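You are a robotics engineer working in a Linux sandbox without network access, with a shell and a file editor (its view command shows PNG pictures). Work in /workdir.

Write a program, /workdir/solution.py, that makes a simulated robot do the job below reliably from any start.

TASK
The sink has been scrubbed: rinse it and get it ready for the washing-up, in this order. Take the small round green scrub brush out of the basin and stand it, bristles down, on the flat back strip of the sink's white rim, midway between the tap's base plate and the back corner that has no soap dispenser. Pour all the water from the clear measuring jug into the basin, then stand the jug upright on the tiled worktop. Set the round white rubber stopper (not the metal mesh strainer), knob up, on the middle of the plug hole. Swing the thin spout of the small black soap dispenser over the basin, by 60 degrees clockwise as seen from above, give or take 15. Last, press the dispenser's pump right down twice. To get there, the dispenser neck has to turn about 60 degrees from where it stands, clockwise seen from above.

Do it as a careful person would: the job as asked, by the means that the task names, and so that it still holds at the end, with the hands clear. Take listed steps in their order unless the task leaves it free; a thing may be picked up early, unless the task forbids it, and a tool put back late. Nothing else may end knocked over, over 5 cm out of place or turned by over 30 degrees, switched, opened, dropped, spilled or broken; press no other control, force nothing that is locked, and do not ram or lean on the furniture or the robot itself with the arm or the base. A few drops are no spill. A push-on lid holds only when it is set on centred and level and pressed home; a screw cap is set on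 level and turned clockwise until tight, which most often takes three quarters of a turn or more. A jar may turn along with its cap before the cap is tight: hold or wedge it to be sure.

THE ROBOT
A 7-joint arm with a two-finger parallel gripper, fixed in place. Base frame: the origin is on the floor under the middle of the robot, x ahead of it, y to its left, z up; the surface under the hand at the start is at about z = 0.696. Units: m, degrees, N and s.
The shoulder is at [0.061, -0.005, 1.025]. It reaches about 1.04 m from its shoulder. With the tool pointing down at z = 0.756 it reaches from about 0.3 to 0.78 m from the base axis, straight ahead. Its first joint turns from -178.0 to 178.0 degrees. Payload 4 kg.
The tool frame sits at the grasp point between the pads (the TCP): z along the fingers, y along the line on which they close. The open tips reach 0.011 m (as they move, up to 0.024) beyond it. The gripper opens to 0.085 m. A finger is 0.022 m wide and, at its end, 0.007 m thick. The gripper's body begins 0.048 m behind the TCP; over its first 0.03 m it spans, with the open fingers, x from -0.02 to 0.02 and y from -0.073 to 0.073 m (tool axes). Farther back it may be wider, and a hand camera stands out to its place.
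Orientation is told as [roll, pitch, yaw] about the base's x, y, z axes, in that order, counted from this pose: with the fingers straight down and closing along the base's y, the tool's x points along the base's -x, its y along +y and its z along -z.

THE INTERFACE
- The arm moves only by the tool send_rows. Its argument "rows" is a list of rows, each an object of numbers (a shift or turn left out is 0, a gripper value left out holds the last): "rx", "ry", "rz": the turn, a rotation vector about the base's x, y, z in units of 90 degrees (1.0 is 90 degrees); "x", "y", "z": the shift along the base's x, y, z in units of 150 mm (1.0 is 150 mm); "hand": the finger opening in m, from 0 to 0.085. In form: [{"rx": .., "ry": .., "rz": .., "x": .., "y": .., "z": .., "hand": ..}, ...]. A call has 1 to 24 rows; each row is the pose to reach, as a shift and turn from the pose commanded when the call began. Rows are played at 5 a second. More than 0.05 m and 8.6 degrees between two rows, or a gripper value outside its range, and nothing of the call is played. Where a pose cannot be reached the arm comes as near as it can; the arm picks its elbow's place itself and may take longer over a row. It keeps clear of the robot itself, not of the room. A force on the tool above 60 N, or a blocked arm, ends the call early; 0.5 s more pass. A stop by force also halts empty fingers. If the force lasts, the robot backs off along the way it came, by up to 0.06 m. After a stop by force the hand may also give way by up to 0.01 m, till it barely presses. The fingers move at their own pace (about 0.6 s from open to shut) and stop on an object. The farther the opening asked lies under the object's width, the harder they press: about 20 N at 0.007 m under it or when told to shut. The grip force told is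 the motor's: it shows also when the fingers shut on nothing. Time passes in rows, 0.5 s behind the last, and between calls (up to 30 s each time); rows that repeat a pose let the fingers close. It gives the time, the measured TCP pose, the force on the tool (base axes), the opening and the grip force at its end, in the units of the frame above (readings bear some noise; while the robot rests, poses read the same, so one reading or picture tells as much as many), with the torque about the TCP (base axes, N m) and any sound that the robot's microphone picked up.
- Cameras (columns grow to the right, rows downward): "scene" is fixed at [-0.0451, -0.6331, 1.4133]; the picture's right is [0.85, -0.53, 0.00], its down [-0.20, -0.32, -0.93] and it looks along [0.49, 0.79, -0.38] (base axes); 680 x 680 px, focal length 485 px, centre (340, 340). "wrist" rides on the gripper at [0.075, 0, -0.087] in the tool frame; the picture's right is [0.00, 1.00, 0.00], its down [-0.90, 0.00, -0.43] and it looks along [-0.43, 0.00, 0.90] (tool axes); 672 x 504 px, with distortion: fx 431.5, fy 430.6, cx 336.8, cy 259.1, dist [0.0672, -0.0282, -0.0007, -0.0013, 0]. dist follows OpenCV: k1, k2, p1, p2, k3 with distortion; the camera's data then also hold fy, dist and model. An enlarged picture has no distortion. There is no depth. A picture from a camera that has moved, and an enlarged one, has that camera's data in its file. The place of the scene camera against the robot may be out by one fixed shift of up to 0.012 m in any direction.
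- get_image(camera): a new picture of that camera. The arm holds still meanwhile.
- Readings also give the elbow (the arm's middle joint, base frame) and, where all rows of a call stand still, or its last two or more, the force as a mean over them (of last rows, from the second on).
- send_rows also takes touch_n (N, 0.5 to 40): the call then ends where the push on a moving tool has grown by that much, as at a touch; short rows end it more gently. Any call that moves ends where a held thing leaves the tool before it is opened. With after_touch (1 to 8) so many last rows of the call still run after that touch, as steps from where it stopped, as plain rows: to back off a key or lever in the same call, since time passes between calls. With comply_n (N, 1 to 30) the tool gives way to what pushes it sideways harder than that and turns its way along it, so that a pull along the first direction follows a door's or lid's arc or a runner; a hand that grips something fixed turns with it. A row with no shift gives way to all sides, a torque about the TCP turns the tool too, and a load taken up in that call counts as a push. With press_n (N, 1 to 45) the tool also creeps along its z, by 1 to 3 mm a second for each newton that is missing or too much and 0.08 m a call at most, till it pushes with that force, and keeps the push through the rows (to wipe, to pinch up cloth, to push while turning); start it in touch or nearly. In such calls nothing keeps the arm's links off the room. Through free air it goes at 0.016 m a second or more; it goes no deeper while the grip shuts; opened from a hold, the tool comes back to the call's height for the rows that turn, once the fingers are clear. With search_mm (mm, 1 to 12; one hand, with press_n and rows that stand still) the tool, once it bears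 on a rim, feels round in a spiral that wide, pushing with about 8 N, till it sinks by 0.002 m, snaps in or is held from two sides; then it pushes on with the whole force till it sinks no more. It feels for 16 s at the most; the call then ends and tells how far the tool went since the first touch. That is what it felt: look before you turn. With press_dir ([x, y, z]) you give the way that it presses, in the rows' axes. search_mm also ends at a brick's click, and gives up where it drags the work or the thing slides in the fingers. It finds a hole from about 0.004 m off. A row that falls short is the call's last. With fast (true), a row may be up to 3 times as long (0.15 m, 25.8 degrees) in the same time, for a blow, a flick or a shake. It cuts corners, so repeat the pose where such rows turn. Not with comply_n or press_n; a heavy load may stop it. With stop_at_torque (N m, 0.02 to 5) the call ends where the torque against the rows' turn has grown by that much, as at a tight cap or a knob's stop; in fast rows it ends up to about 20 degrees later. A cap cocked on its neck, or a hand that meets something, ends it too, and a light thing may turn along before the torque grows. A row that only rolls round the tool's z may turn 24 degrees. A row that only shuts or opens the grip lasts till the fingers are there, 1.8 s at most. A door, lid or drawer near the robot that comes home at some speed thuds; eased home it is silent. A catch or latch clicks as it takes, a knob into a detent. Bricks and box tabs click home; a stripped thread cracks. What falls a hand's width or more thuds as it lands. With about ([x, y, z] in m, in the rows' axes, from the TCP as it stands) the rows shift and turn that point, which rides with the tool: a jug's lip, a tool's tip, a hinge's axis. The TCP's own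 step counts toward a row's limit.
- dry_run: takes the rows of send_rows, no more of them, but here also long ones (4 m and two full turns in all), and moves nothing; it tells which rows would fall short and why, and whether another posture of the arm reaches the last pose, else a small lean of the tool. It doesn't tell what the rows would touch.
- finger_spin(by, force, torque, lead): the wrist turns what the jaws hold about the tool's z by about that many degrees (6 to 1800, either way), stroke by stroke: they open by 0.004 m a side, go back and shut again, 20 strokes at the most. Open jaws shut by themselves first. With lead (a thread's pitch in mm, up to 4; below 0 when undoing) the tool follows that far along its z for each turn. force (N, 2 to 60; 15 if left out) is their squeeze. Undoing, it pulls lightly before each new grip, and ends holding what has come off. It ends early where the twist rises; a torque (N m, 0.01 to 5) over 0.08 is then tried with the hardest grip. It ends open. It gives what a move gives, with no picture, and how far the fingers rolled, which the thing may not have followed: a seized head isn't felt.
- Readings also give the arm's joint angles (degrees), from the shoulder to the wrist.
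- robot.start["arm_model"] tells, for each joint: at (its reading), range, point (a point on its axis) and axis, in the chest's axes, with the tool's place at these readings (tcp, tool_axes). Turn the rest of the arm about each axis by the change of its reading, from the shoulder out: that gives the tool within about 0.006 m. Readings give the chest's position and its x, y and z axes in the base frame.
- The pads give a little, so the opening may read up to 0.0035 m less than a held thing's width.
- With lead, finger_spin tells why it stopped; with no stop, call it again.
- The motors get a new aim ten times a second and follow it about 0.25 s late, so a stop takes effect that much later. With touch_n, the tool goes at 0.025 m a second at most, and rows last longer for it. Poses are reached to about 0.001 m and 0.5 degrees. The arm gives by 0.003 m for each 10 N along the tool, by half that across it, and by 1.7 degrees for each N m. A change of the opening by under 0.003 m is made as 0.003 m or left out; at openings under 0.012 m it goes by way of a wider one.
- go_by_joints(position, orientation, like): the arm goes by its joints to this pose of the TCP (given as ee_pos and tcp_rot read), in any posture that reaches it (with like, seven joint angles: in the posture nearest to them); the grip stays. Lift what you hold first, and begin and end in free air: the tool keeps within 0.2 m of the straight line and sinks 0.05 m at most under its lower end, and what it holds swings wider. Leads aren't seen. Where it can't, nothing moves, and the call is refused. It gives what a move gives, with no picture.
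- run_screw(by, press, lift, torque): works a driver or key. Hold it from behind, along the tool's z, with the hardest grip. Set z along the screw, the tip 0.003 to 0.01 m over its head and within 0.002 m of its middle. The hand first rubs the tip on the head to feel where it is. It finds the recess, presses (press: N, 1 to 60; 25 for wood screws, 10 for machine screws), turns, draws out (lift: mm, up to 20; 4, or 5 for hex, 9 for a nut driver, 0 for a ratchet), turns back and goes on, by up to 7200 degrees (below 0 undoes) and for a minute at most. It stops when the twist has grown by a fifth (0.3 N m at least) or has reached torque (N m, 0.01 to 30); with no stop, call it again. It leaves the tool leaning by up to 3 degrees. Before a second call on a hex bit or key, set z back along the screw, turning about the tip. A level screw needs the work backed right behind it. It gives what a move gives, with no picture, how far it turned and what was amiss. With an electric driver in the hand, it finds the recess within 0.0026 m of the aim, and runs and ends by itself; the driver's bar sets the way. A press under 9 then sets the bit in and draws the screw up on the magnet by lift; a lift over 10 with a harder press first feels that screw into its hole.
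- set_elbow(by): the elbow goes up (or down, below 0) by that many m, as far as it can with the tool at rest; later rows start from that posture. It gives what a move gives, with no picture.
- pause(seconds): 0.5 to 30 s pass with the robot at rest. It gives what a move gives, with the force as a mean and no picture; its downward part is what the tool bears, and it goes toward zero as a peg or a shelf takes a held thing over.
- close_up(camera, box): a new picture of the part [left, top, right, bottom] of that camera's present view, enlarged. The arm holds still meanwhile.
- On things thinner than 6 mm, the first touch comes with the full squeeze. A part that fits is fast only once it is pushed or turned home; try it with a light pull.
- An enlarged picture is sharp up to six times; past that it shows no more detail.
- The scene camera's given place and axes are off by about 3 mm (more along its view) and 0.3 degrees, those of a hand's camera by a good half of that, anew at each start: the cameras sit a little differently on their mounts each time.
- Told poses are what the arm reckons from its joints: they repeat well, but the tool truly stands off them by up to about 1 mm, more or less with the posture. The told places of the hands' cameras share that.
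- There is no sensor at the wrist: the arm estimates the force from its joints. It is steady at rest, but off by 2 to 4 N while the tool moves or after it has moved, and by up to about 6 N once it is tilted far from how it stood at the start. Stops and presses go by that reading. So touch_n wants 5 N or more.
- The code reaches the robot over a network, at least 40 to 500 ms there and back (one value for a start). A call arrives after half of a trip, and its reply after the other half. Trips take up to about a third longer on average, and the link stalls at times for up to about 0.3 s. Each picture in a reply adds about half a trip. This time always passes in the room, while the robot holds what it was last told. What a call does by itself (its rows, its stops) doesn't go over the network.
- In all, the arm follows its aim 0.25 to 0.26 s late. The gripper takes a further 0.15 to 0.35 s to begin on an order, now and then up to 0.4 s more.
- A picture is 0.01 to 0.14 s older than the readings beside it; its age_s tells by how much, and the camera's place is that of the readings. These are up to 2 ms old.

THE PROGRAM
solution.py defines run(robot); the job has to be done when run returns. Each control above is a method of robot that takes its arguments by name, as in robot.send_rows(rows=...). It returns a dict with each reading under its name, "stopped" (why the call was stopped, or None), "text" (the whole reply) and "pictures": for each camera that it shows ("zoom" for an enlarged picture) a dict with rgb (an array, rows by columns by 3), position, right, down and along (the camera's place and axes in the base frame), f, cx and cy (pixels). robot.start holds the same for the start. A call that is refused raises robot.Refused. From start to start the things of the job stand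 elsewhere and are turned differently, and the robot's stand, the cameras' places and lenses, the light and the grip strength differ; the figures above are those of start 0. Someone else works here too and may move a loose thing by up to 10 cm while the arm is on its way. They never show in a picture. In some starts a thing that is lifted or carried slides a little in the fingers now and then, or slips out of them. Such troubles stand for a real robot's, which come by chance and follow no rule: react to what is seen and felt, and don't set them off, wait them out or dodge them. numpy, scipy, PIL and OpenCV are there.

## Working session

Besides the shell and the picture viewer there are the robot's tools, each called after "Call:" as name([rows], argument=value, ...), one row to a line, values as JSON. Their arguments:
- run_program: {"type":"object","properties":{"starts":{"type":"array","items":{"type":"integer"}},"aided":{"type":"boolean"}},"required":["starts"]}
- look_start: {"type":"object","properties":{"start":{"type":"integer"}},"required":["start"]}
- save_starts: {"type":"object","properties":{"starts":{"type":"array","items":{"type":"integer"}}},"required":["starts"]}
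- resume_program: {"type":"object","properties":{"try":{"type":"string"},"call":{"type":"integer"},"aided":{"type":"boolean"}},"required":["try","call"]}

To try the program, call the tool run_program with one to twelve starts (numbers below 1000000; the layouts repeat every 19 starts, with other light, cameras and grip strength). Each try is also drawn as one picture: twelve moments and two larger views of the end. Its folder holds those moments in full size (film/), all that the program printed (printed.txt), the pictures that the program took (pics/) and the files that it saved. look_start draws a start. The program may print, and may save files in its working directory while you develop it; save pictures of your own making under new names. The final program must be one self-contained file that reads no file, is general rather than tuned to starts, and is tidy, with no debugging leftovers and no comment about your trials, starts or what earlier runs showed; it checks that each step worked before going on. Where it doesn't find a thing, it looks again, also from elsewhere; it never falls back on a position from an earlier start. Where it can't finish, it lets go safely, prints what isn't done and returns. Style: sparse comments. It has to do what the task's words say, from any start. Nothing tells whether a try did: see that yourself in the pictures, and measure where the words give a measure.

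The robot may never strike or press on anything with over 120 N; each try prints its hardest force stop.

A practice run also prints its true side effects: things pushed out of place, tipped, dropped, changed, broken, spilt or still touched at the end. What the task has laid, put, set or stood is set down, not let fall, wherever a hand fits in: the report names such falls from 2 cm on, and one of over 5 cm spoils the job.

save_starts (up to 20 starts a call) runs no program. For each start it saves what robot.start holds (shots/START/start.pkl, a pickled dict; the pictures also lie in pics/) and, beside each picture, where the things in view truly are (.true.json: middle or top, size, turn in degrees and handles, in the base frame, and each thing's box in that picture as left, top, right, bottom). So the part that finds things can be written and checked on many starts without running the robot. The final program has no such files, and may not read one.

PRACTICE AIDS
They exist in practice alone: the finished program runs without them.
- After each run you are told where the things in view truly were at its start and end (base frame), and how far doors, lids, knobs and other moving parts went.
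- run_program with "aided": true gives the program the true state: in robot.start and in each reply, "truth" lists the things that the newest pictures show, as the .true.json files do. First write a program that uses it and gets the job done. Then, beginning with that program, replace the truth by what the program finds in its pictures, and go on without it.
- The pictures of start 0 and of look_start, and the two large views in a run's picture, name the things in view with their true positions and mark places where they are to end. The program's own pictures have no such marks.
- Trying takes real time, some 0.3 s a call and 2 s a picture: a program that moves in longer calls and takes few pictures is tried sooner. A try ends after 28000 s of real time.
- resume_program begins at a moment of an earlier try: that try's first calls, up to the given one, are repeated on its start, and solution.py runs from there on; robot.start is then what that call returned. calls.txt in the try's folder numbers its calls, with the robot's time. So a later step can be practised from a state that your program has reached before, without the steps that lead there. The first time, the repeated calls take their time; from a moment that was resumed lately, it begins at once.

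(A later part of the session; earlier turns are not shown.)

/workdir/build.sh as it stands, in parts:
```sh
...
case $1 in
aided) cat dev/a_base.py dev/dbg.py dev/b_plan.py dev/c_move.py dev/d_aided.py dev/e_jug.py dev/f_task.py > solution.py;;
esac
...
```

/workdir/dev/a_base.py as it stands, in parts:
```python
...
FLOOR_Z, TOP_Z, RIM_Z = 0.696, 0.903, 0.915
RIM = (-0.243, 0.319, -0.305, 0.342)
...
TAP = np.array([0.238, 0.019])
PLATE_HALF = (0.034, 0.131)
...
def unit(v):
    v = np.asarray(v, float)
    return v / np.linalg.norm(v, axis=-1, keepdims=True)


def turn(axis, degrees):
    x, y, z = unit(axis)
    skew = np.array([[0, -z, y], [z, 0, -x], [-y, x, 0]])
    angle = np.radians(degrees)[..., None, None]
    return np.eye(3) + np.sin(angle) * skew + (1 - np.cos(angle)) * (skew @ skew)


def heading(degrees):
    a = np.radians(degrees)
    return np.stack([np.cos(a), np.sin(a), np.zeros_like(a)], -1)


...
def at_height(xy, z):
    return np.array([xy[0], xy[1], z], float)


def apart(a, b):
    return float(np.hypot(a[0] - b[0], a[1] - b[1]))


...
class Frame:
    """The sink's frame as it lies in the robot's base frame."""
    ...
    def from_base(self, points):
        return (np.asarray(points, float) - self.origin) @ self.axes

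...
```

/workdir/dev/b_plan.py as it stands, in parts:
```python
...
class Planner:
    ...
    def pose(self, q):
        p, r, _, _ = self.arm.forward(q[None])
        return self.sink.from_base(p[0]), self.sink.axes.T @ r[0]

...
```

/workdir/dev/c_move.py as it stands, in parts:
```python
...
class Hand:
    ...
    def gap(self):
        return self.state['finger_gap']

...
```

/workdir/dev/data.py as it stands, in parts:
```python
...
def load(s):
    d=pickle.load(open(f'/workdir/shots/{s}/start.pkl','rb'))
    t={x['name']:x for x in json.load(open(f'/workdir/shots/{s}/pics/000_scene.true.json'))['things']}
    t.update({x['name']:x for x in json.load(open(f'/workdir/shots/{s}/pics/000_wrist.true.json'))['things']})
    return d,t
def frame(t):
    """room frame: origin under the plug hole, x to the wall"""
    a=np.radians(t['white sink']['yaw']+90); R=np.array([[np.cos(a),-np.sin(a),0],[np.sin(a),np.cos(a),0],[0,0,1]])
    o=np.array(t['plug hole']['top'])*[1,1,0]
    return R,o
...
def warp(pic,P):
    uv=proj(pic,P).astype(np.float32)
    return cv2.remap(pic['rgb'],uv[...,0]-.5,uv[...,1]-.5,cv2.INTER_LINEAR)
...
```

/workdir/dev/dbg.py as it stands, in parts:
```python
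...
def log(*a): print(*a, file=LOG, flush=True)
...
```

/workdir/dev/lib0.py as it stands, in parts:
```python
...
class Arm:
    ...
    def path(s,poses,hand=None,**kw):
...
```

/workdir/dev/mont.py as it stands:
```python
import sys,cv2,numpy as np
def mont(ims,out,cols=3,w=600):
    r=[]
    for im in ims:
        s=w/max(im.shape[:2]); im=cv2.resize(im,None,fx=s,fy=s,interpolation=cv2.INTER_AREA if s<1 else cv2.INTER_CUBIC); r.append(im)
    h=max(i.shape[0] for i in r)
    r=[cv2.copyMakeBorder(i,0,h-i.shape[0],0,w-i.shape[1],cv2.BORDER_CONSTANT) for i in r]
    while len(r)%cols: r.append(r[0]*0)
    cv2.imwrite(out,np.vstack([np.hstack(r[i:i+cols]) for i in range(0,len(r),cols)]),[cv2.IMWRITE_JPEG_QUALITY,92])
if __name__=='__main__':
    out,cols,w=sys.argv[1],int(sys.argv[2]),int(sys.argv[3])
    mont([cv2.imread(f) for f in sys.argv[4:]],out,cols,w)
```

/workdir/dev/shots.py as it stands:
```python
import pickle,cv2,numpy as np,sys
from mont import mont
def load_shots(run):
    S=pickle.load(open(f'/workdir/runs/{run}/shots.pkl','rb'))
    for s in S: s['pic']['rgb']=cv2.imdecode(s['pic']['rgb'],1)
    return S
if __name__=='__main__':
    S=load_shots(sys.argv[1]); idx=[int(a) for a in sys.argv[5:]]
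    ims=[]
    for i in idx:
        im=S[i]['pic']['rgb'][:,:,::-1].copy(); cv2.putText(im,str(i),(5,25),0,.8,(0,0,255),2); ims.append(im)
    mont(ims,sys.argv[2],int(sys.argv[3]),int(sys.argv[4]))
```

```bash
cd /workdir && awk '/^pour plan.*Hold/{f=1} /##### set_stopper/{f=0} f' runs/010_start31/log.txt | grep -v "hop off" | sed -E "s/ T \[[^]]*\]//; s/\['mean force[^']*'\]//; s/ +/ /g; s/ q \[[^]]*\]//; s/brush [^;]*;//; s/stopper [^;]*;//" | cut -c1-150 | head -60; cd dev; python3 shots.py 010_start31 ../my/a.png 3 520 18 19 20 21 24 25
```

```text
pour plan Jug(centre=array([-0.2749, 0.5446, 0.903 ]), yaw=-103.0) (Choice(index=np.int64(102), posture=array([ 1.1491, 0.6809, -0.066 , 0.6487, 0.044
 t 138.5 [-0.2625 0.455 1.1502] z [-0.03 0.37 -0.93] F [ 1.6 -0.2 -0.9] gap 0.0851 0.0 
 t 141.6 [-0.2932 0.4668 1.1188] z [ 0.03 0.07 -1. ] F [ 0.4 1.3 -0.1] gap 0.0851 0.0 
 t 142.5 [-0.2933 0.4668 1.1188] z [ 0.03 0.07 -1. ] F [0.4 1.3 0. ] gap 0.0851 0.0 
shot 17 wrist   jug [-0.278 0.531 0.975] yaw -103.0 tilt 0; soap pump -0.0;
 t 146.2 [-0.2928 0.4665 1.058 ] z [ 0. 0. -1.] F [ 1.4 1.6 -0.8] gap 0.0851 0.2 
shot 18 wrist   jug [-0.278 0.531 0.975] yaw -103.0 tilt 0; soap pump -0.0;
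 t 147.9 [-0.2928 0.4664 1.0582] z [ 0. 0. -1.] F [ 1.6 1.6 -0.7] gap 0.0851 0.0 
 t 150.9 [-0.293 0.4664 1.0082] z [ 0. 0. -1.] F [ 0.5 -0.1 -0.4] gap 0.0851 0.1 
 t 152.9 [-0.2929 0.4672 1.0105] z [-0. 0. -1.] F [1.2 0.3 2.7] gap 0.0499 24.9 
 t 155.4 [-0.2929 0.4665 1.0635] z [ 0. -0. -1.] F [ 0.4 1.7 -5.8] gap 0.0483 25.4 
shot 19 wrist   jug [-0.279 0.526 1.007] yaw -103.0 tilt 2; soap pump -0.0;
pour Choice(index=np.int64(102), posture=array([ 1.1484, 0.7348, -0.0646, 0.7226, 0.0454, 1.686 , -1.4207]), cost=np.float64(0.67), clearance=np.float
 t 161.6 [-0.1824 0.0824 1.0633] z [ 0. -0. -1.] F [ 0.4 2.8 -3. ] gap 0.0477 25.0 
 t 167.3 [-0.0707 -0.2978 1.0633] z [ 0. -0. -1.] F [ 1.7 0.4 -5.4] gap 0.0474 25.4 
shot 20 wrist   jug [-0.086 -0.241 0.992] yaw -74.0 tilt 4; soap pump -0.0;
 t 170.5 [-0.0709 -0.2949 1.1124] z [ 0.13 -0.5 -0.86] F [ 0.2 1.1 -5.1] gap 0.0474 25.2 
 t 175.4 [-0.0832 -0.2492 1.1167] z [ 0.23 -0.86 -0.46] F [ 0.3 1. -5.1] gap 0.0474 25.4 
shot 21 wrist   jug [-0.074 -0.285 1.031] yaw -73.0 tilt 66; soap pump -0.0;
 t 179.4 [-0.0965 -0.2012 1.1275] z [ 0.25 -0.96 -0.11] F [ 0.9 1.5 -2.5] gap 0.0474 24.6 
 t 182.2 [-0.1107 -0.1468 1.137 ] z [ 0.25 -0.93 0.26] F [ 2.1 1.1 -4.3] gap 0.0474 24.8 
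 t 185.9 [-0.1107 -0.1468 1.1367] z [ 0.25 -0.93 0.26] F [ 1.7 1.9 -4.3] gap 0.0474 24.4 
shot 22 wrist   jug [-0.089 -0.229 1.098] yaw 103.0 tilt 109; soap pump -0.0;
shot 23 scene   jug [-0.089 -0.229 1.098] yaw 103.0 tilt 109; soap pump -0.0;
 t 191.6 [-0.0699 -0.2971 1.0638] z [ 0. -0.01 -1. ] F [ 1.1 0.2 -2.3] gap 0.0477 25.2 
shot 24 wrist   jug [-0.087 -0.24 0.991] yaw -74.0 tilt 4; soap pump -0.0;
 t 197.6 [-0.2378 0.2736 1.0637] z [ 0. 0. -1.] F [ 1.7 0.2 -2.2] gap 0.0477 24.9 
 t 200.9 [-0.2932 0.4667 1.0634] z [ 0. 0. -1.] F [ 0.2 0.1 -1.6] gap 0.0477 24.8 
shot 25 wrist   jug [-0.281 0.525 0.991] yaw -102.0 tilt 4; soap pump -0.0;
 t 203.9 [-0.2931 0.467 1.0508] z [ 0. 0.01 -1. ] F [ 1.6 2. -0.7] gap 0.0474 24.9 stopped in row 9: the force on the tool changed by as much as was a
touch 0.04180000000000006
 t 205.6 [-0.2934 0.4664 1.0458] z [ 0. 0. -1.] F [ 0.3 1.8 -0.4] gap 0.0464 22.4 stopped in row 5: the force on the tool changed by as much as was as
touch 0.036800000000000166
 t 207.1 [-0.2934 0.4665 1.0459] z [ 0. 0. -1.] F [ 0.3 1. -0.2] gap 0.0464 21.9 stopped in row 3: the force on the tool changed by as much as was ask
touch 0.036900000000000155
 t 208.7 [-0.2935 0.4665 1.0459] z [ 0. 0. -1.] F [ 0.6 1. -0.4] gap 0.0851 0.0 
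 t 210.3 [-0.2928 0.4665 1.1184] z [ 0.03 0.07 -1. ] F [-0.9 2. -2.2] gap 0.0851 0.1 
 t 211.5 [-0.2925 0.4667 1.1191] z [ 0.03 0.07 -1. ] F [-1. 1.9 -2.2] gap 0.0851 0.0 
choice (0, array([69., 28., -0., 29., -0., 93., 0.]), 0.24, 0.045, 20)
 t 216.8 [-0.3076 0.4985 1.2974] z [ 0.17 0.47 -0.87] F [ 0.3 0. -2.4] gap 0.0851 0.0 
shot 26 wrist   jug [-0.28 0.528 0.975] yaw -102.0 tilt 0; soap pump -0.0;
choice (1, array([ 61., 18., -36., 73., 40., 69., -29.]), 0.4, 0.045, 20)
 t 219.4 [-0.312 0.4819 1.2317] z [ 0.29 0.38 -0.88] F [ 0.4 0.7 -2.6] gap 0.0851 0.0 
 t 221.4 [-0.3578 0.4719 1.1885] z [ 0.43 0.42 -0.8 ] F [ 1.8 1.5 -1.9] gap 0.0851 0.1 
shot 27 wrist   jug [-0.28 0.528 0.975] yaw -102.0 tilt 0; soap pump -0.0;
choice (2, array([ 26., 17., -39., 76., -6., 57., 1.]), 0.28, 0.045, 20)
 t 224.2 [-0.3204 0.4472 1.1648] z [ 0.19 0.45 -0.87] F [-0.1 0. -3.2] gap 0.0851 0.1 
 t 226.3 [-0.2737 0.4351 1.1885] z [ 0.03 0.6 -0.8 ] F [ 0.3 0.6 -1.1] gap 0.0851 0.0 
shot 28 wrist   jug [-0.28 0.528 0.975] yaw -102.0 tilt 0; soap pump -0.0;
```

View /workdir/my/a.png

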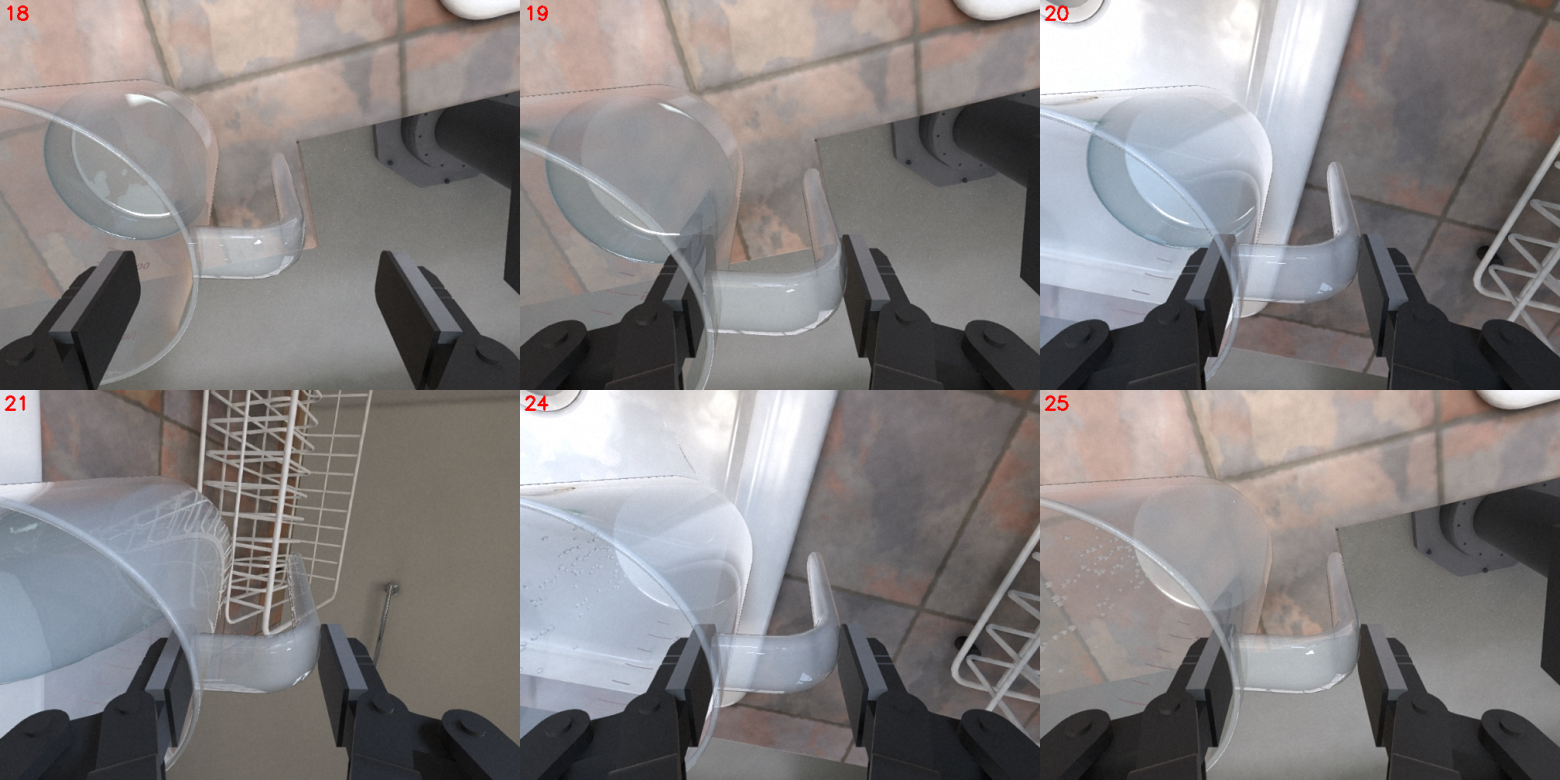

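Call:
save_starts(starts=[100,101,102,103,104,105,106,107,108,109,110,111,112,113,114,115,116,117,118,119])

```text
shots/100: start.pkl, pics/000_scene.true.json, pics/000_wrist.true.json
shots/101: start.pkl, pics/000_scene.true.json, pics/000_wrist.true.json
shots/102: start.pkl, pics/000_scene.true.json, pics/000_wrist.true.json
shots/103: start.pkl, pics/000_scene.true.json, pics/000_wrist.true.json
shots/104: start.pkl, pics/000_scene.true.json, pics/000_wrist.true.json
shots/105: start.pkl, pics/000_scene.true.json, pics/000_wrist.true.json
shots/106: start.pkl, pics/000_scene.true.json, pics/000_wrist.true.json
shots/107: start.pkl, pics/000_scene.true.json, pics/000_wrist.true.json
shots/108: start.pkl, pics/000_scene.true.json, pics/000_wrist.true.json
shots/109: start.pkl, pics/000_scene.true.json, pics/000_wrist.true.json
shots/110: start.pkl, pics/000_scene.true.json, pics/000_wrist.true.json
shots/111: start.pkl, pics/000_scene.true.json, pics/000_wrist.true.json
shots/112: start.pkl, pics/000_scene.true.json, pics/000_wrist.true.json
shots/113: start.pkl, pics/000_scene.true.json, pics/000_wrist.true.json
shots/114: start.pkl, pics/000_scene.true.json, pics/000_wrist.true.json
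shots/115: start.pkl, pics/000_scene.true.json, pics/000_wrist.true.json
shots/116: start.pkl, pics/000_scene.true.json, pics/000_wrist.true.json
shots/117: start.pkl, pics/000_scene.true.json, pics/000_wrist.true.json
shots/118: start.pkl, pics/000_scene.true.json, pics/000_wrist.true.json
shots/119: start.pkl, pics/000_scene.true.json, pics/000_wrist.true.json
```

```bash
cd /workdir; for d in runs/010_*; do echo $d $(awk '/^pour plan.*Hold/{f=1} /##### set_stopper/{f=0} f' $d/log.txt | grep -oE "gap 0.0[45][0-9]*" | cut -c5- | tr '\n' ' '); done; python3 - <<'EOF'
import sys; sys.path.insert(0,'dev')
from data import *
st,t=load(3)
for c,p in st['pictures'].items(): print(c,{k:(v if k!='rgb' else (v.shape,v.dtype)) for k,v in p.items()})
EOF
```

```text
runs/010_start28 0.0499 0.0499 0.0499 0.0499 0.0499 0.0499 0.0496 0.0496 0.0496 0.0493 0.0493 0.0493 0.0493
runs/010_start31 0.0499 0.0483 0.0477 0.0474 0.0474 0.0474 0.0474 0.0474 0.0474 0.0477 0.0477 0.0477 0.0474 0.0464 0.0464
runs/010_start33 0.05 0.05 0.05 0.05 0.05 0.0504 0.0504 0.0504 0.0504 0.05 0.05 0.05 0.05
runs/010_start39 0.0499 0.0499 0.0499 0.0499 0.0499 0.0499 0.0499 0.0499 0.0499 0.0499 0.0499 0.0499
runs/010_start40 0.05 0.0496 0.0496 0.0496 0.0496 0.0496 0.0496 0.05 0.0496 0.05 0.0496 0.0496 0.0496
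scene {'position': array([-0.1537, -0.6281,  1.4199]), 'right': array([ 0.7604, -0.6494,  0.    ]), 'down': array([-0.2388, -0.2796, -0.93  ]), 'along': array([ 0.604 ,  0.7071, -0.3677]), 'f': 559.6, 'cx': 340.0, 'cy': 340.0, 'age_s': 0.125, 'rgb': ((680, 680, 3), dtype('uint8'))}
wrist {'position': array([0.3133, 0.2283, 1.2964]), 'right': array([0.0014, 1.    , 0.0013]), 'down': array([ 0.9028, -0.0018,  0.4301]), 'along': array([ 4.301e-01,  6.000e-04, -9.028e-01]), 'f': 431.5, 'cx': 336.8, 'cy': 259.1, 'fy': 430.6, 'dist': array([ 0.0672, -0.0282, -0.0007, -0.0013,  0.    ]), 'model': 'radial', 'age_s': 0.034, 'rgb': ((504, 672, 3), dtype('uint8'))}
```

```bash
cd /workdir/dev && cat > v0.py <<'EOF'
import sys
exec(open('a_base.py').read())
from data import *
from mont import mont
ims=[]
for s in (100,101,103,106,107,108,110,112,114,117):
    st,t=load(s); 
    for cam in ('scene','wrist'):
        xs=np.arange(1.1,-0.1,-.005); ys=np.arange(.8,-.8,-.005); Yg,Xg=np.meshgrid(ys,xs)
        P=np.stack([Xg,Yg,np.full_like(Xg,RIM_Z)],-1)
        im=warp(st['pictures'][cam],P)[:,:,::-1].copy(); cv2.putText(im,str(s),(5,20),0,.6,(0,0,255),2); ims.append(im)
mont(ims,'../my/a.png',4,320)
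EOF
python3 v0.py
```

```text
(no output)
```

View /workdir/my/a.png

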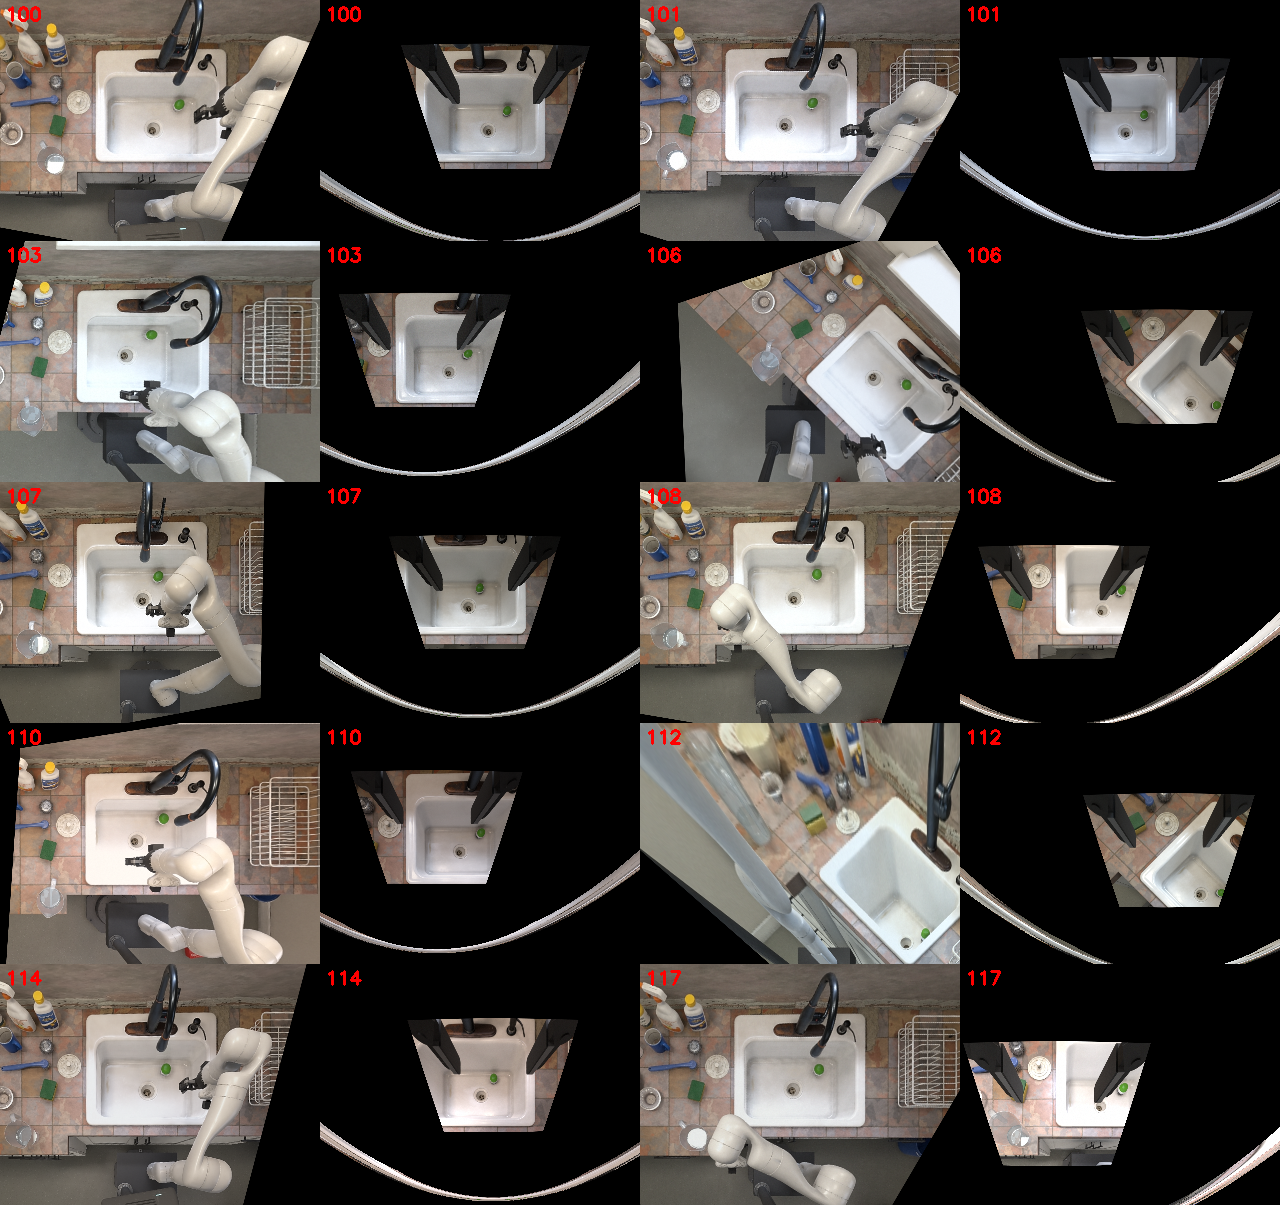

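```bash
cd /workdir/dev && cat > d1_view.py <<'EOF'


# ---------------------------------------------------------------- pictures

class View:
    """A picture whose camera is placed in a given frame; the fingers are masked out."""

    def __init__(self, picture, frame, fingers=()):
        self.picture = picture
        self.eye = frame.from_base(picture['position'])
        self.axes = np.array([picture[key] for key in ('right', 'down', 'along')]) @ frame.axes
        self.rgb = picture['rgb'].astype(np.float32)
        for corners in fingers:
            cv2.fillConvexPoly(self.rgb, cv2.convexHull(self.project(corners).astype(np.int32)), (np.nan,) * 3)
        self.white = np.log(self.rgb.min(2) + 8)
        self.light = np.log(self.rgb.mean(2) + 8)

    def project(self, points):
        local = (points - self.eye) @ self.axes.T
        x, y = np.moveaxis(np.clip(local[..., :2] / np.maximum(local[..., 2:], 1e-3), -1.2, 1.2), -1, 0)
        k1, k2, p1, p2, k3 = self.picture.get('dist', np.zeros(5))
        square = x * x + y * y
        gain = 1 + square * (k1 + square * (k2 + square * k3)) + 2 * (p1 * y + p2 * x)
        return np.stack([self.picture['cx'] - 0.5 + self.picture['f'] * (gain * x + p2 * square),
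                         self.picture['cy'] - 0.5 + self.picture.get('fy', self.picture['f']) * (gain * y + p1 * square)], -1)

    def sample(self, image, points):
        """The image at these points of the room; NaN where they are not seen."""
        pixels = self.project(points).astype(np.float32)
        values = cv2.remap(image, pixels.reshape(-1, pixels.shape[-2], 2), None, cv2.INTER_LINEAR,
                           borderValue=(np.nan,) * 3)
        return values.reshape(pixels.shape[:-1] + image.shape[2:])

    def plan(self, image, grid):
        """The image laid on a level grid, smoothed to suit the grid's cells."""
        cell = np.linalg.norm(grid[1, 0] - grid[0, 0])
        pixels = cell * self.picture['f'] / abs(self.eye[2] - grid[0, 0, 2])
        return self.sample(blur(image, max(0.35 * pixels, 0.4)), grid)


def blur(image, sigma):
    return cv2.GaussianBlur(image, (2 * int(2 * sigma + 1) + 1,) * 2, sigma)


def level_grid(centre, half, cell):
    steps = np.arange(-int(half / cell), int(half / cell) + 1) * cell
    return np.asarray(centre) + steps[:, None, None] * X + steps[None, :, None] * Y


def slopes(plan, sigma, enough):
    """The gradient per cell, with strong edges counting no more than clear ones."""
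    field = np.nan_to_num(np.stack(np.gradient(blur(plan, sigma)), -1))
    return field / np.maximum(np.linalg.norm(field, axis=-1, keepdims=True), enough)


def match(field, grid, points, weights, yaw=0.0):
    """For each cell of the grid, the field's mean weighted value on the points placed there."""
    cells = np.round((points @ turn(Z, yaw).T)[:, :2] / np.linalg.norm(grid[1, 0] - grid[0, 0])).astype(int)
    half = np.abs(cells).max()
    kernel = np.zeros((2 * half + 1, 2 * half + 1, field.shape[2]))
    np.add.at(kernel, tuple((cells + half).T), weights / len(points))
    return sum(cv2.filter2D(field[..., i], -1, kernel[..., i], borderType=cv2.BORDER_CONSTANT)
               for i in range(field.shape[2]))


def peak(score, grid):
    cell = np.unravel_index(np.argmax(score), score.shape)
    return score[cell], grid[cell]


def polish(score, start, steps):
    """Climbs to the nearby maximum of a score; returns the place and the score there."""
    start, steps = np.asarray(start, float), np.asarray(steps, float)
    simplex = np.vstack([np.zeros(len(start)), np.eye(len(start))]) - 0.3
    found = optimize.minimize(lambda v: -score(start + v * steps), simplex[0], method='Nelder-Mead',
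                              options=dict(initial_simplex=simplex, xatol=0.03, fatol=1e-3, maxfev=300))
    return start + found.x * steps, -found.fun


def contrast(view, image, points, normals, width, enough):
    """How much brighter the image is on the side that the normals point to, from -1 to 1."""
    near, far = view.sample(image, points + np.array([1, -1])[:, None, None] * width * normals)
    return np.tanh((near - far) / enough)


def rounded_box(box, radius, z, step):
    """Points round a box with rounded corners, and their outward normals."""
    x0, x1, y0, y1 = np.array(box) + np.array([1, -1, 1, -1]) * radius
    corners = np.array([(x1, y1, z), (x0, y1, z), (x0, y0, z), (x1, y0, z)])
    points, normals = [], []
    for i, corner in enumerate(corners):
        arc = heading(np.linspace(0, 90, int(1.6 * radius / step) + 1, endpoint=False) + 90 * i)
        side = np.linspace(corner, corners[(i + 1) % 4], int(apart(corner, corners[(i + 1) % 4]) / step), endpoint=False)
        out = np.tile(heading(90.0 * i + 90), (len(side), 1))
        points += [corner + radius * arc, side + radius * out]
        normals += [arc, out]
    return np.vstack(points), np.vstack(normals)
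EOF
cat > d2_sink.py <<'EOF'


# ---------------------------------------------------------------- finding the sink

def sink_edges(step):
    """The outlines of the rim and of the tap's plate, with normals toward the white side."""
    rim, rim_out = rounded_box(RIM, 0.04, RIM_Z - 0.006, step)
    box = np.repeat(TAP, 2) + np.repeat(PLATE_HALF, 2) * (-1, 1, -1, 1)
    plate, plate_out = rounded_box(box, 0.03, RIM_Z + 0.003, step)
    return np.vstack([rim, plate]), np.vstack([-rim_out, plate_out])


def spot_sink(views):
    """The sink's frame, roughly, from views in the base frame; and how well its outline fits."""
    grid = level_grid((0.45, 0.0, RIM_Z - 0.004), 0.85, 0.008)
    field = sum(slopes(view.plan(view.white, grid), 1.0, 0.07) for view in views)
    points, normals = sink_edges(0.008)
    found = []
    for yaw in np.arange(-100, 101, 1.5):
        score = match(field, grid, points, (normals @ turn(Z, yaw).T)[:, :2], yaw)
        ahead = grid @ heading(yaw)
        fit, place = peak(score * ((ahead > 0.35) & (ahead < 0.8)), grid)
        found.append((fit, *place[:2], yaw))
    fit, *frame = max(found)
    return Frame(*frame), fit


def fit_sink(views):
    """The shift and turn that bring the sink's outlines onto the views, and the share that fits."""
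    points, normals = sink_edges(0.008)
    change = np.zeros(3)
    for width in (0.016, 0.008, 0.004, 0.002):
        images = [blur(view.white, 400 * width) for view in views]

        def fits(change):
            axes = turn(Z, change[2])
            return np.hstack([contrast(view, image, points @ axes.T + at_height(change, 0), normals @ axes.T, width, 0.4)
                              for view, image in zip(views, images)])

        change, _ = polish(lambda change: np.nanmean(fits(change)), change, (width, width, 100 * width))
    return change, np.nanmean(fits(change))
EOF
cat > v1.py <<'EOF'
import sys,time
for f in ('a_base','d1_view','d2_sink'): exec(open(f+'.py').read())
from data import load
for s in list(range(19))+list(range(100,120)):
    st,t=load(s); T=Frame(*t['plug hole']['top'][:2],t['white sink']['yaw']+90); t0=time.time(); out=[]
    for cams in (('scene','wrist'),('scene',),('wrist',)):
        F,fit=spot_sink([View(st['pictures'][c],Frame()) for c in cams])
        out.append('%s %5.1f fit %.2f'%((T.from_base(F.origin)[:2]*1000).round(),F.yaw-T.yaw,fit))
    print(s,T.from_base([.061,-.005,0])[:2].round(2),T.yaw,*out,'%.1fs'%(time.time()-t0),sep=' | ')
EOF
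python3 v1.py
```

```text
0 | [-0.47 -0.04] | 0.0 | [13.  9.]   0.5 fit 1.19 | [13. 17.]   0.5 fit 0.91 | [13. -7.]   0.5 fit 0.31 | 3.6s
1 | [-0.47 -0.09] | 0.0 | [-11.  -1.]   0.5 fit 1.28 | [-3. -1.]  -1.0 fit 0.77 | [-3. -1.]   2.0 fit 0.53 | 3.4s
2 | [-0.52 -0.04] | 0.0 | [11. -7.]   0.5 fit 1.24 | [11.  1.]   0.5 fit 0.91 | [11.  1.]  -1.0 fit 0.33 | 2.6s
3 | [-0.47  0.01] | 0.0 | [ 5. 11.]  -1.0 fit 1.21 | [ 5. 11.]   0.5 fit 0.91 | [5. 3.]  -1.0 fit 0.31 | 2.4s
4 | [-0.52  0.01] | 0.0 | [3. 3.]   0.5 fit 1.12 | [ 3. 11.]  -1.0 fit 0.78 | [3. 3.]   0.5 fit 0.35 | 2.2s
5 | [-0.47  0.01] | 0.0 | [ 5. -5.]  -1.0 fit 1.08 | [ 5. -5.]  -1.0 fit 0.83 | [-91.   3.]  -1.0 fit 0.26 | 2.1s
6 | [-0.47 -0.04] | 0.0 | [5. 9.]   0.5 fit 1.07 | [5. 9.]   0.5 fit 0.79 | [21.  9.]   0.5 fit 0.33 | 2.1s
7 | [-0.47  0.01] | 0.0 | [  5. -13.]   0.5 fit 1.07 | [  5. -13.]   0.5 fit 0.86 | [13.  3.]   0.5 fit 0.23 | 2.2s
8 | [-0.47 -0.09] | 0.0 | [ 5. -9.]   0.5 fit 1.14 | [-3. -9.]   0.5 fit 0.84 | [ 5. -1.]   0.5 fit 0.32 | 2.1s
9 | [-0.47 -0.09] | 0.0 | [13. -1.]   0.5 fit 1.31 | [ 5. -1.]   0.5 fit 0.86 | [13.  7.]   0.5 fit 0.47 | 2.1s
10 | [-0.47 -0.04] | 0.0 | [5. 9.]   0.5 fit 1.16 | [5. 9.]   0.5 fit 0.89 | [13.  1.]   3.5 fit 0.27 | 2.1s
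11 | [-0.49  0.11] | -45.0 | [6. 8.]   0.5 fit 1.05 | [6. 8.]   2.0 fit 0.81 | [0. 3.]  -1.0 fit 0.27 | 2.1s
12 | [-0.52 -0.09] | 0.0 | [ 11. -17.]   0.5 fit 1.09 | [ 19. -17.]   0.5 fit 0.88 | [ -5. -17.]  -1.0 fit 0.27 | 2.1s
13 | [-0.52  0.01] | 0.0 | [11.  3.]  -1.0 fit 1.17 | [11.  3.]  -1.0 fit 0.83 | [ 3. 11.]  -1.0 fit 0.35 | 2.1s
14 | [-0.47 -0.04] | 0.0 | [ 5. -7.]   0.5 fit 1.17 | [5. 1.]  -1.0 fit 0.81 | [-3. -7.]   0.5 fit 0.37 | 2.2s
15 | [-0.47 -0.04] | 0.0 | [ 5. -7.]   0.5 fit 1.08 | [  5. -15.]   0.5 fit 0.88 | [-43. 129.]   0.5 fit 0.22 | 2.1s
16 | [-0.47 -0.09] | 0.0 | [5. 7.]   0.5 fit 1.01 | [5. 7.]   0.5 fit 0.75 | [5. 7.]   0.5 fit 0.25 | 2.1s
17 | [-0.49  0.21] | -45.0 | [ 6. -5.]  -1.0 fit 0.87 | [18.  6.]   0.5 fit 0.69 | [-203.  589.]   3.5 fit 0.24 | 2.1s
18 | [-0.47 -0.09] | 0.0 | [13. -1.]   0.5 fit 1.07 | [13. -1.]   0.5 fit 0.81 | [5. 7.]   0.5 fit 0.27 | 2.5s
100 | [-0.47  0.01] | 0.0 | [5. 3.]  -2.5 fit 1.26 | [ 5. 11.]  -1.0 fit 0.75 | [-3. -5.]   0.5 fit 0.56 | 3.1s
101 | [-0.47 -0.04] | 0.0 | [13. -7.]   0.5 fit 1.24 | [13. -7.]   0.5 fit 0.88 | [-3.  1.]   0.5 fit 0.37 | 2.1s
102 | [-0.47  0.01] | 0.0 | [13. -5.]   2.0 fit 1.22 | [ 13. -13.]   0.5 fit 0.88 | [5. 3.]   0.5 fit 0.36 | 2.5s
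103 | [-0.47 -0.09] | 0.0 | [ 5. -9.]   0.5 fit 1.00 | [ 5. -9.]   0.5 fit 0.70 | [13.  7.]  -1.0 fit 0.36 | 2.1s
104 | [-0.47 -0.09] | 0.0 | [13. -1.]   0.5 fit 1.25 | [13. -1.]   0.5 fit 0.90 | [13. -9.]   0.5 fit 0.36 | 2.1s
105 | [-0.47 -0.04] | 0.0 | [-3.  1.]   0.5 fit 1.12 | [5. 1.]  -1.0 fit 0.80 | [21.  1.]  -1.0 fit 0.33 | 2.1s
106 | [-0.49  0.11] | -45.0 | [11.  3.]   2.0 fit 1.05 | [11.  3.]   2.0 fit 0.79 | [-6. -3.]  -4.0 fit 0.29 | 2.1s
107 | [-0.52 -0.09] | 0.0 | [ 3. -1.]   0.5 fit 1.14 | [ 3. -1.]   0.5 fit 0.78 | [3. 7.]   0.5 fit 0.36 | 3.6s
108 | [-0.52  0.01] | 0.0 | [3. 3.]   0.5 fit 0.97 | [ 3. 11.]   0.5 fit 0.73 | [3. 3.]   0.5 fit 0.24 | 3.5s
109 | [-0.47 -0.04] | 0.0 | [13.  1.]  -1.0 fit 1.15 | [13.  1.]   0.5 fit 0.84 | [13. -7.]  -1.0 fit 0.35 | 2.6s
110 | [-0.47 -0.04] | 0.0 | [ 5. -7.]   0.5 fit 1.06 | [ 5. -7.]   0.5 fit 0.73 | [ 13. -15.]   0.5 fit 0.33 | 2.1s
111 | [-0.47 -0.09] | 0.0 | [ 5. -1.]   0.5 fit 1.08 | [ 5. -1.]   0.5 fit 0.78 | [13. -1.]   2.0 fit 0.34 | 2.1s
112 | [-0.49  0.21] | -45.0 | [12. 12.]   0.5 fit 1.05 | [18. 18.]  -1.0 fit 0.82 | [6. 6.]   2.0 fit 0.29 | 2.1s
113 | [-0.47 -0.09] | 0.0 | [13. -9.]   2.0 fit 1.26 | [ 13. -17.]   0.5 fit 0.82 | [-3. -1.]  -1.0 fit 0.45 | 2.1s
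114 | [-0.47 -0.04] | 0.0 | [13. -7.]   0.5 fit 1.11 | [13.  1.]   0.5 fit 0.76 | [13. -7.]  -1.0 fit 0.36 | 2.1s
115 | [-0.47 -0.09] | 0.0 | [-3. -1.]   0.5 fit 1.18 | [-3. -1.]   0.5 fit 0.89 | [13. -9.]   0.5 fit 0.35 | 2.7s
116 | [-0.52 -0.04] | 0.0 | [ 3. -7.]   0.5 fit 1.12 | [ 3. -7.]   0.5 fit 0.82 | [3. 9.]  -1.0 fit 0.32 | 2.7s
117 | [-0.47  0.01] | 0.0 | [5. 3.]   0.5 fit 1.04 | [ 5. 11.]   0.5 fit 0.84 | [-139.  587.]   2.0 fit 0.25 | 2.9s
118 | [-0.52  0.01] | 0.0 | [ 3. 11.]   0.5 fit 1.20 | [ 3. 11.]   0.5 fit 0.93 | [-5. -5.]   0.5 fit 0.28 | 2.5s
119 | [-0.47  0.01] | 0.0 | [5. 3.]  -1.0 fit 1.31 | [-3.  3.]   0.5 fit 0.82 | [ 5. -5.]  -1.0 fit 0.57 | 2.1s
```

```bash
cd /workdir/dev && cat > vlib.py <<'EOF'
import sys,time,glob,os,pickle
for f in ('a_base','d1_view','d2_sink','d3_things','d4_jug','d5_pump'):
    if os.path.exists(f+'.py'): exec(open(f+'.py').read())
from mont import mont
np.set_printoptions(precision=4, suppress=True, linewidth=170)
DOWN=np.diag([-1.0,1.0,-1.0])
def runs(*pre): return sorted(os.path.basename(os.path.dirname(p)) for q in pre for p in glob.glob('/workdir/runs/%s*/shots.pkl'%q))
def shots(run,pick=lambda i,s:True):
    S=pickle.load(open(f'/workdir/runs/{run}/shots.pkl','rb')); out=[]
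    for i,s in enumerate(S):
        s['i']=i; s['run']=run; s['T']=Frame(*s['sink'])
        if pick(i,s): s['pic']['rgb']=cv2.imdecode(s['pic']['rgb'],1); out.append(s)
    return out
def tool(s,F=None):
    F=F or s['T']; st=s['state']
    return F.from_base(st['ee_pos']),F.axes.T@Rotation.from_euler('xyz',st['tcp_rot'],degrees=True).as_matrix()@DOWN
def view(s,F=None):
    F=F or s['T']
    return View(s['pic'],F,finger_corners(tool(s,F),s['state']['finger_gap']) if s['cam']=='wrist' else ())
def show(a): return np.nan_to_num(a).clip(0,255).astype(np.uint8)[:,:,::-1].copy()
def dots(im,v,P,c=(0,0,255),r=1,k=1):
    for u in v.project(np.asarray(P)).reshape(-1,2): cv2.circle(im,tuple(int(round((x+.5)*k)) for x in u),r,c,-1)
def label(im,t): cv2.putText(im,str(t),(4,16),0,.5,(0,0,255),1); return im
EOF
cat >> d1_view.py <<'EOF'


def finger_corners(pose, gap):
    """For each finger, the corners of a box round it."""
    box = np.array([(x, gap / 2 + y, z) for x in (-0.014, 0.014)
                    for y, z in ((-0.002, 0.026 - 0.15 * gap), (0.011, 0.026 - 0.15 * gap), (-0.016, -0.05), (0.05, -0.05))])
    return [pose[0] + (box * (1, side, 1)) @ pose[1].T for side in (1, -1)]
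EOF
cat > v2.py <<'EOF'
exec(open('vlib.py').read())
ims=[]; pts,nr=sink_edges(.008)
for run in ('010_start28','009_start36'):
    for s in shots(run,lambda i,s:i<3):
        v=view(s); im=show(v.rgb); dots(im,v,pts); ims.append(im)
mont(ims,'../my/a.png',3,560)
EOF
python3 v2.py
```

```text
(no output)
```

View /workdir/my/a.png

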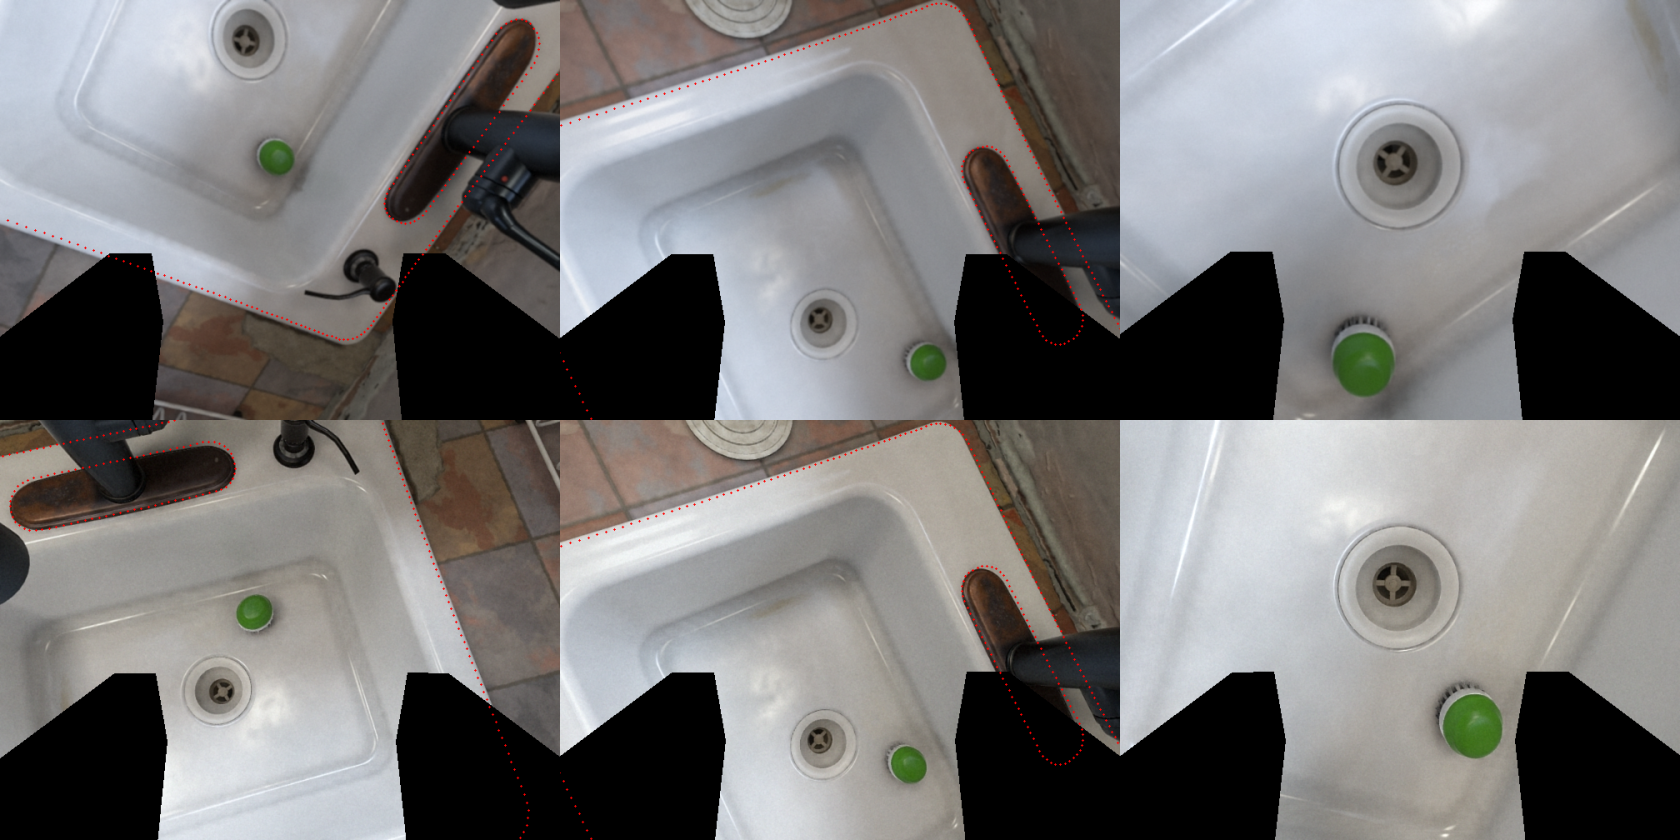

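```bash
cd /workdir/dev && cat > v3.py <<'EOF'
exec(open('vlib.py').read())
pts,nr=sink_edges(.008); nrim=len(rounded_box(RIM,.04,0,.008)[0]); off=np.arange(-.012,.0121,.0005)
O=[];prof={'hole':[],'stop':[],'stopin':[]}; R=np.arange(0,.075,.001); A=heading(np.arange(0,360,4.)); ims=[]
for run in runs('007','008','009','010'):
    S=shots(run,lambda i,s:i<3 or s['tag']=='set_stopper')
    for s in S[:2]:
        v=view(s); W=v.sample(blur(v.white,1),pts+off[:,None,None]*nr); g=np.gradient(W,axis=0)
        o=off[np.nan_to_num(g).argmax(0)]; o[~(np.nan_to_num(g).max(0)>.03)]=np.nan; O.append(o)
    v=view(S[2]); prof['hole'].append(np.nanmedian(v.sample(v.light,Z*FLOOR_Z+R[:,None,None]*A),1))
    st=[s for s in S if s['tag']=='set_stopper' and 'rubber sink stopper' in s['seen']]
    if len(st)>4:
      for k,s in (('stop',st[1]),('stopin',st[-1])):
        t=s['truth']['rubber sink stopper']; c=at_height(s['T'].from_base(t['centre']),t['foot_top_z'][0]+.005); v=view(s)
        prof[k].append(np.nanmedian(v.sample(v.light,c+R[:,None,None]*A),1))
      if run in ('010_start28','009_start36'): ims+=[show(view(s).rgb) for s in (st[0],st[1],st[2],st[-3],st[-2],st[-1])]
O=np.array(O)*1000; idx=np.arange(len(pts))
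for nm,m in (('rim',idx<nrim),('plate',idx>=nrim)):
    for d,n in ((X,'+x'),(-X,'-x'),(Y,'+y'),(-Y,'-y'),(unit(X+Y),'++'),(unit(X-Y),'+-'),(unit(-X+Y),'-+'),(unit(-X-Y),'--')):
        k=m&(nr@d>.95); print(nm,'normal',n,'%.1f'%np.nanmedian(O[:,k]),np.isfinite(O[:,k]).sum(),end='; ')
    print()
for k,p in prof.items():
    p=np.array(p); p=p-np.nanmedian(p[:,45:50],1,keepdims=True); print(k,(np.nanmedian(p,0)*100).round().astype(int).tolist())
mont(ims,'../my/a.png',4,420)
EOF
python3 v3.py 2>&1 | grep -v -i warn
```

```text
Traceback (most recent call last):
  File "/workdir/dev/v3.py", line 7, in <module>
    v=view(s); W=v.sample(blur(v.white,1),pts+off[:,None,None]*nr); g=np.gradient(W,axis=0)
  File "<string>", line 19, in view
  File "<string>", line 16, in tool
KeyError: 'ee_pos'
```

View /workdir/my/a.png

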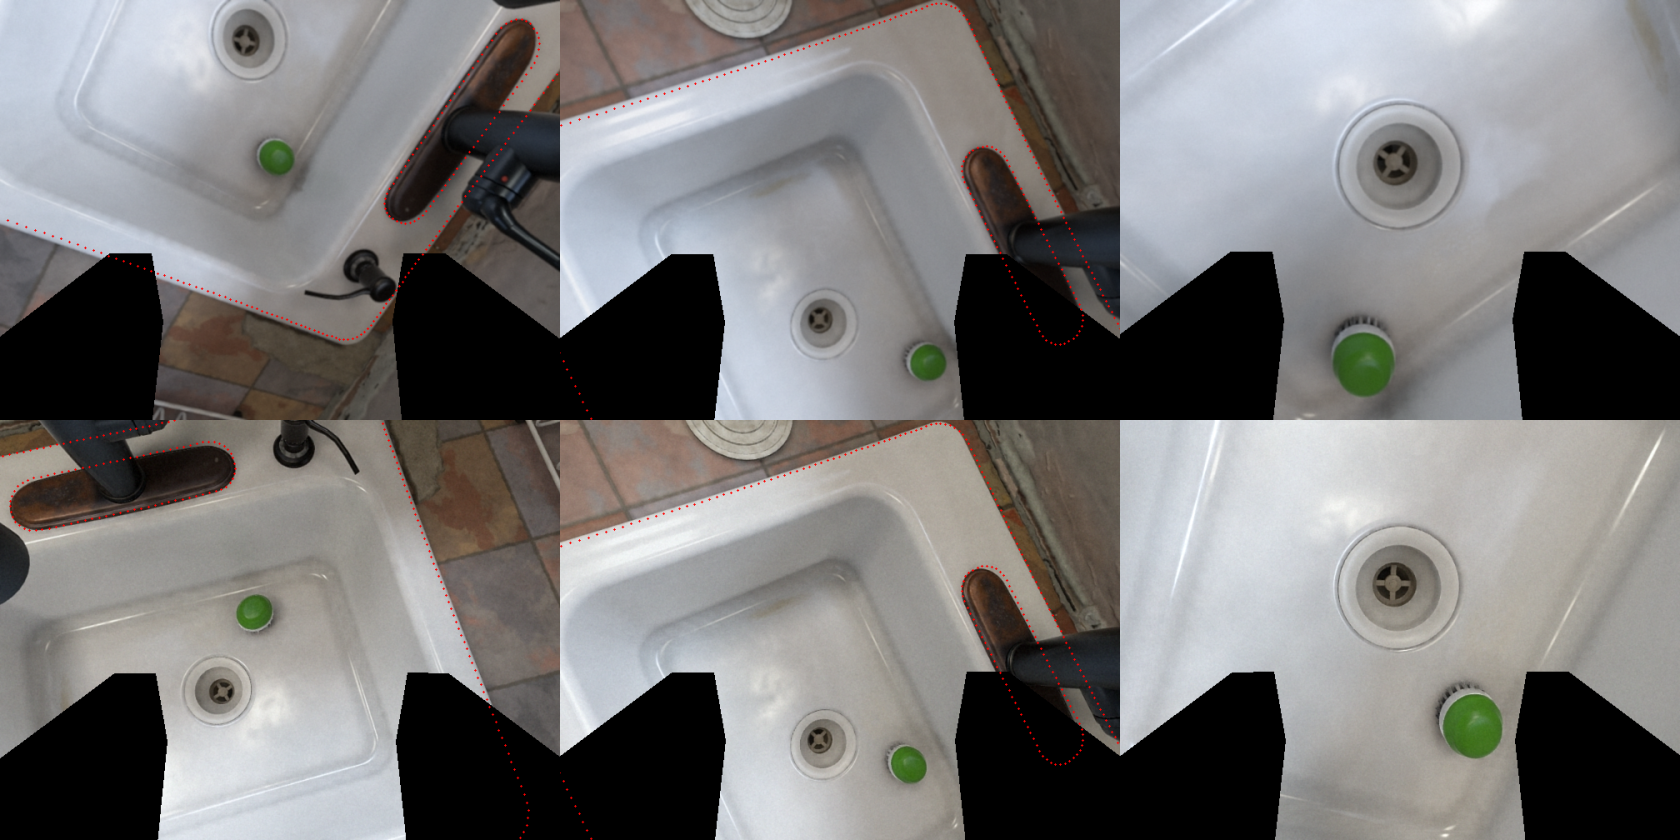

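```bash
cd /workdir/dev && rm ../runs/009_start31/shots.pkl; python3 v3.py 2>&1 | grep -v -i warn
```

```text
Traceback (most recent call last):
  File "/workdir/dev/v3.py", line 7, in <module>
    v=view(s); W=v.sample(blur(v.white,1),pts+off[:,None,None]*nr); g=np.gradient(W,axis=0)
  File "<string>", line 19, in view
  File "<string>", line 16, in tool
KeyError: 'ee_pos'
```

```bash
cd /workdir/dev && cat > /tmp/x.py <<'EOF'
exec(open('vlib.py').read())
for r in runs('00','01'):
    try:
        S=pickle.load(open(f'/workdir/runs/{r}/shots.pkl','rb')); print(r,len(S),sum('ee_pos' in s.get('state',{}) for s in S),end=' | ')
    except Exception as e: print(r,e)
EOF
python3 /tmp/x.py
```

```text
Traceback (most recent call last):
  File "/tmp/x.py", line 1, in <module>
    exec(open('vlib.py').read())
    ~~~~^^^^^^^^^^^^^^^^^^^^^^^^
  File "<string>", line 4, in <module>
ModuleNotFoundError: No module named 'mont'
```

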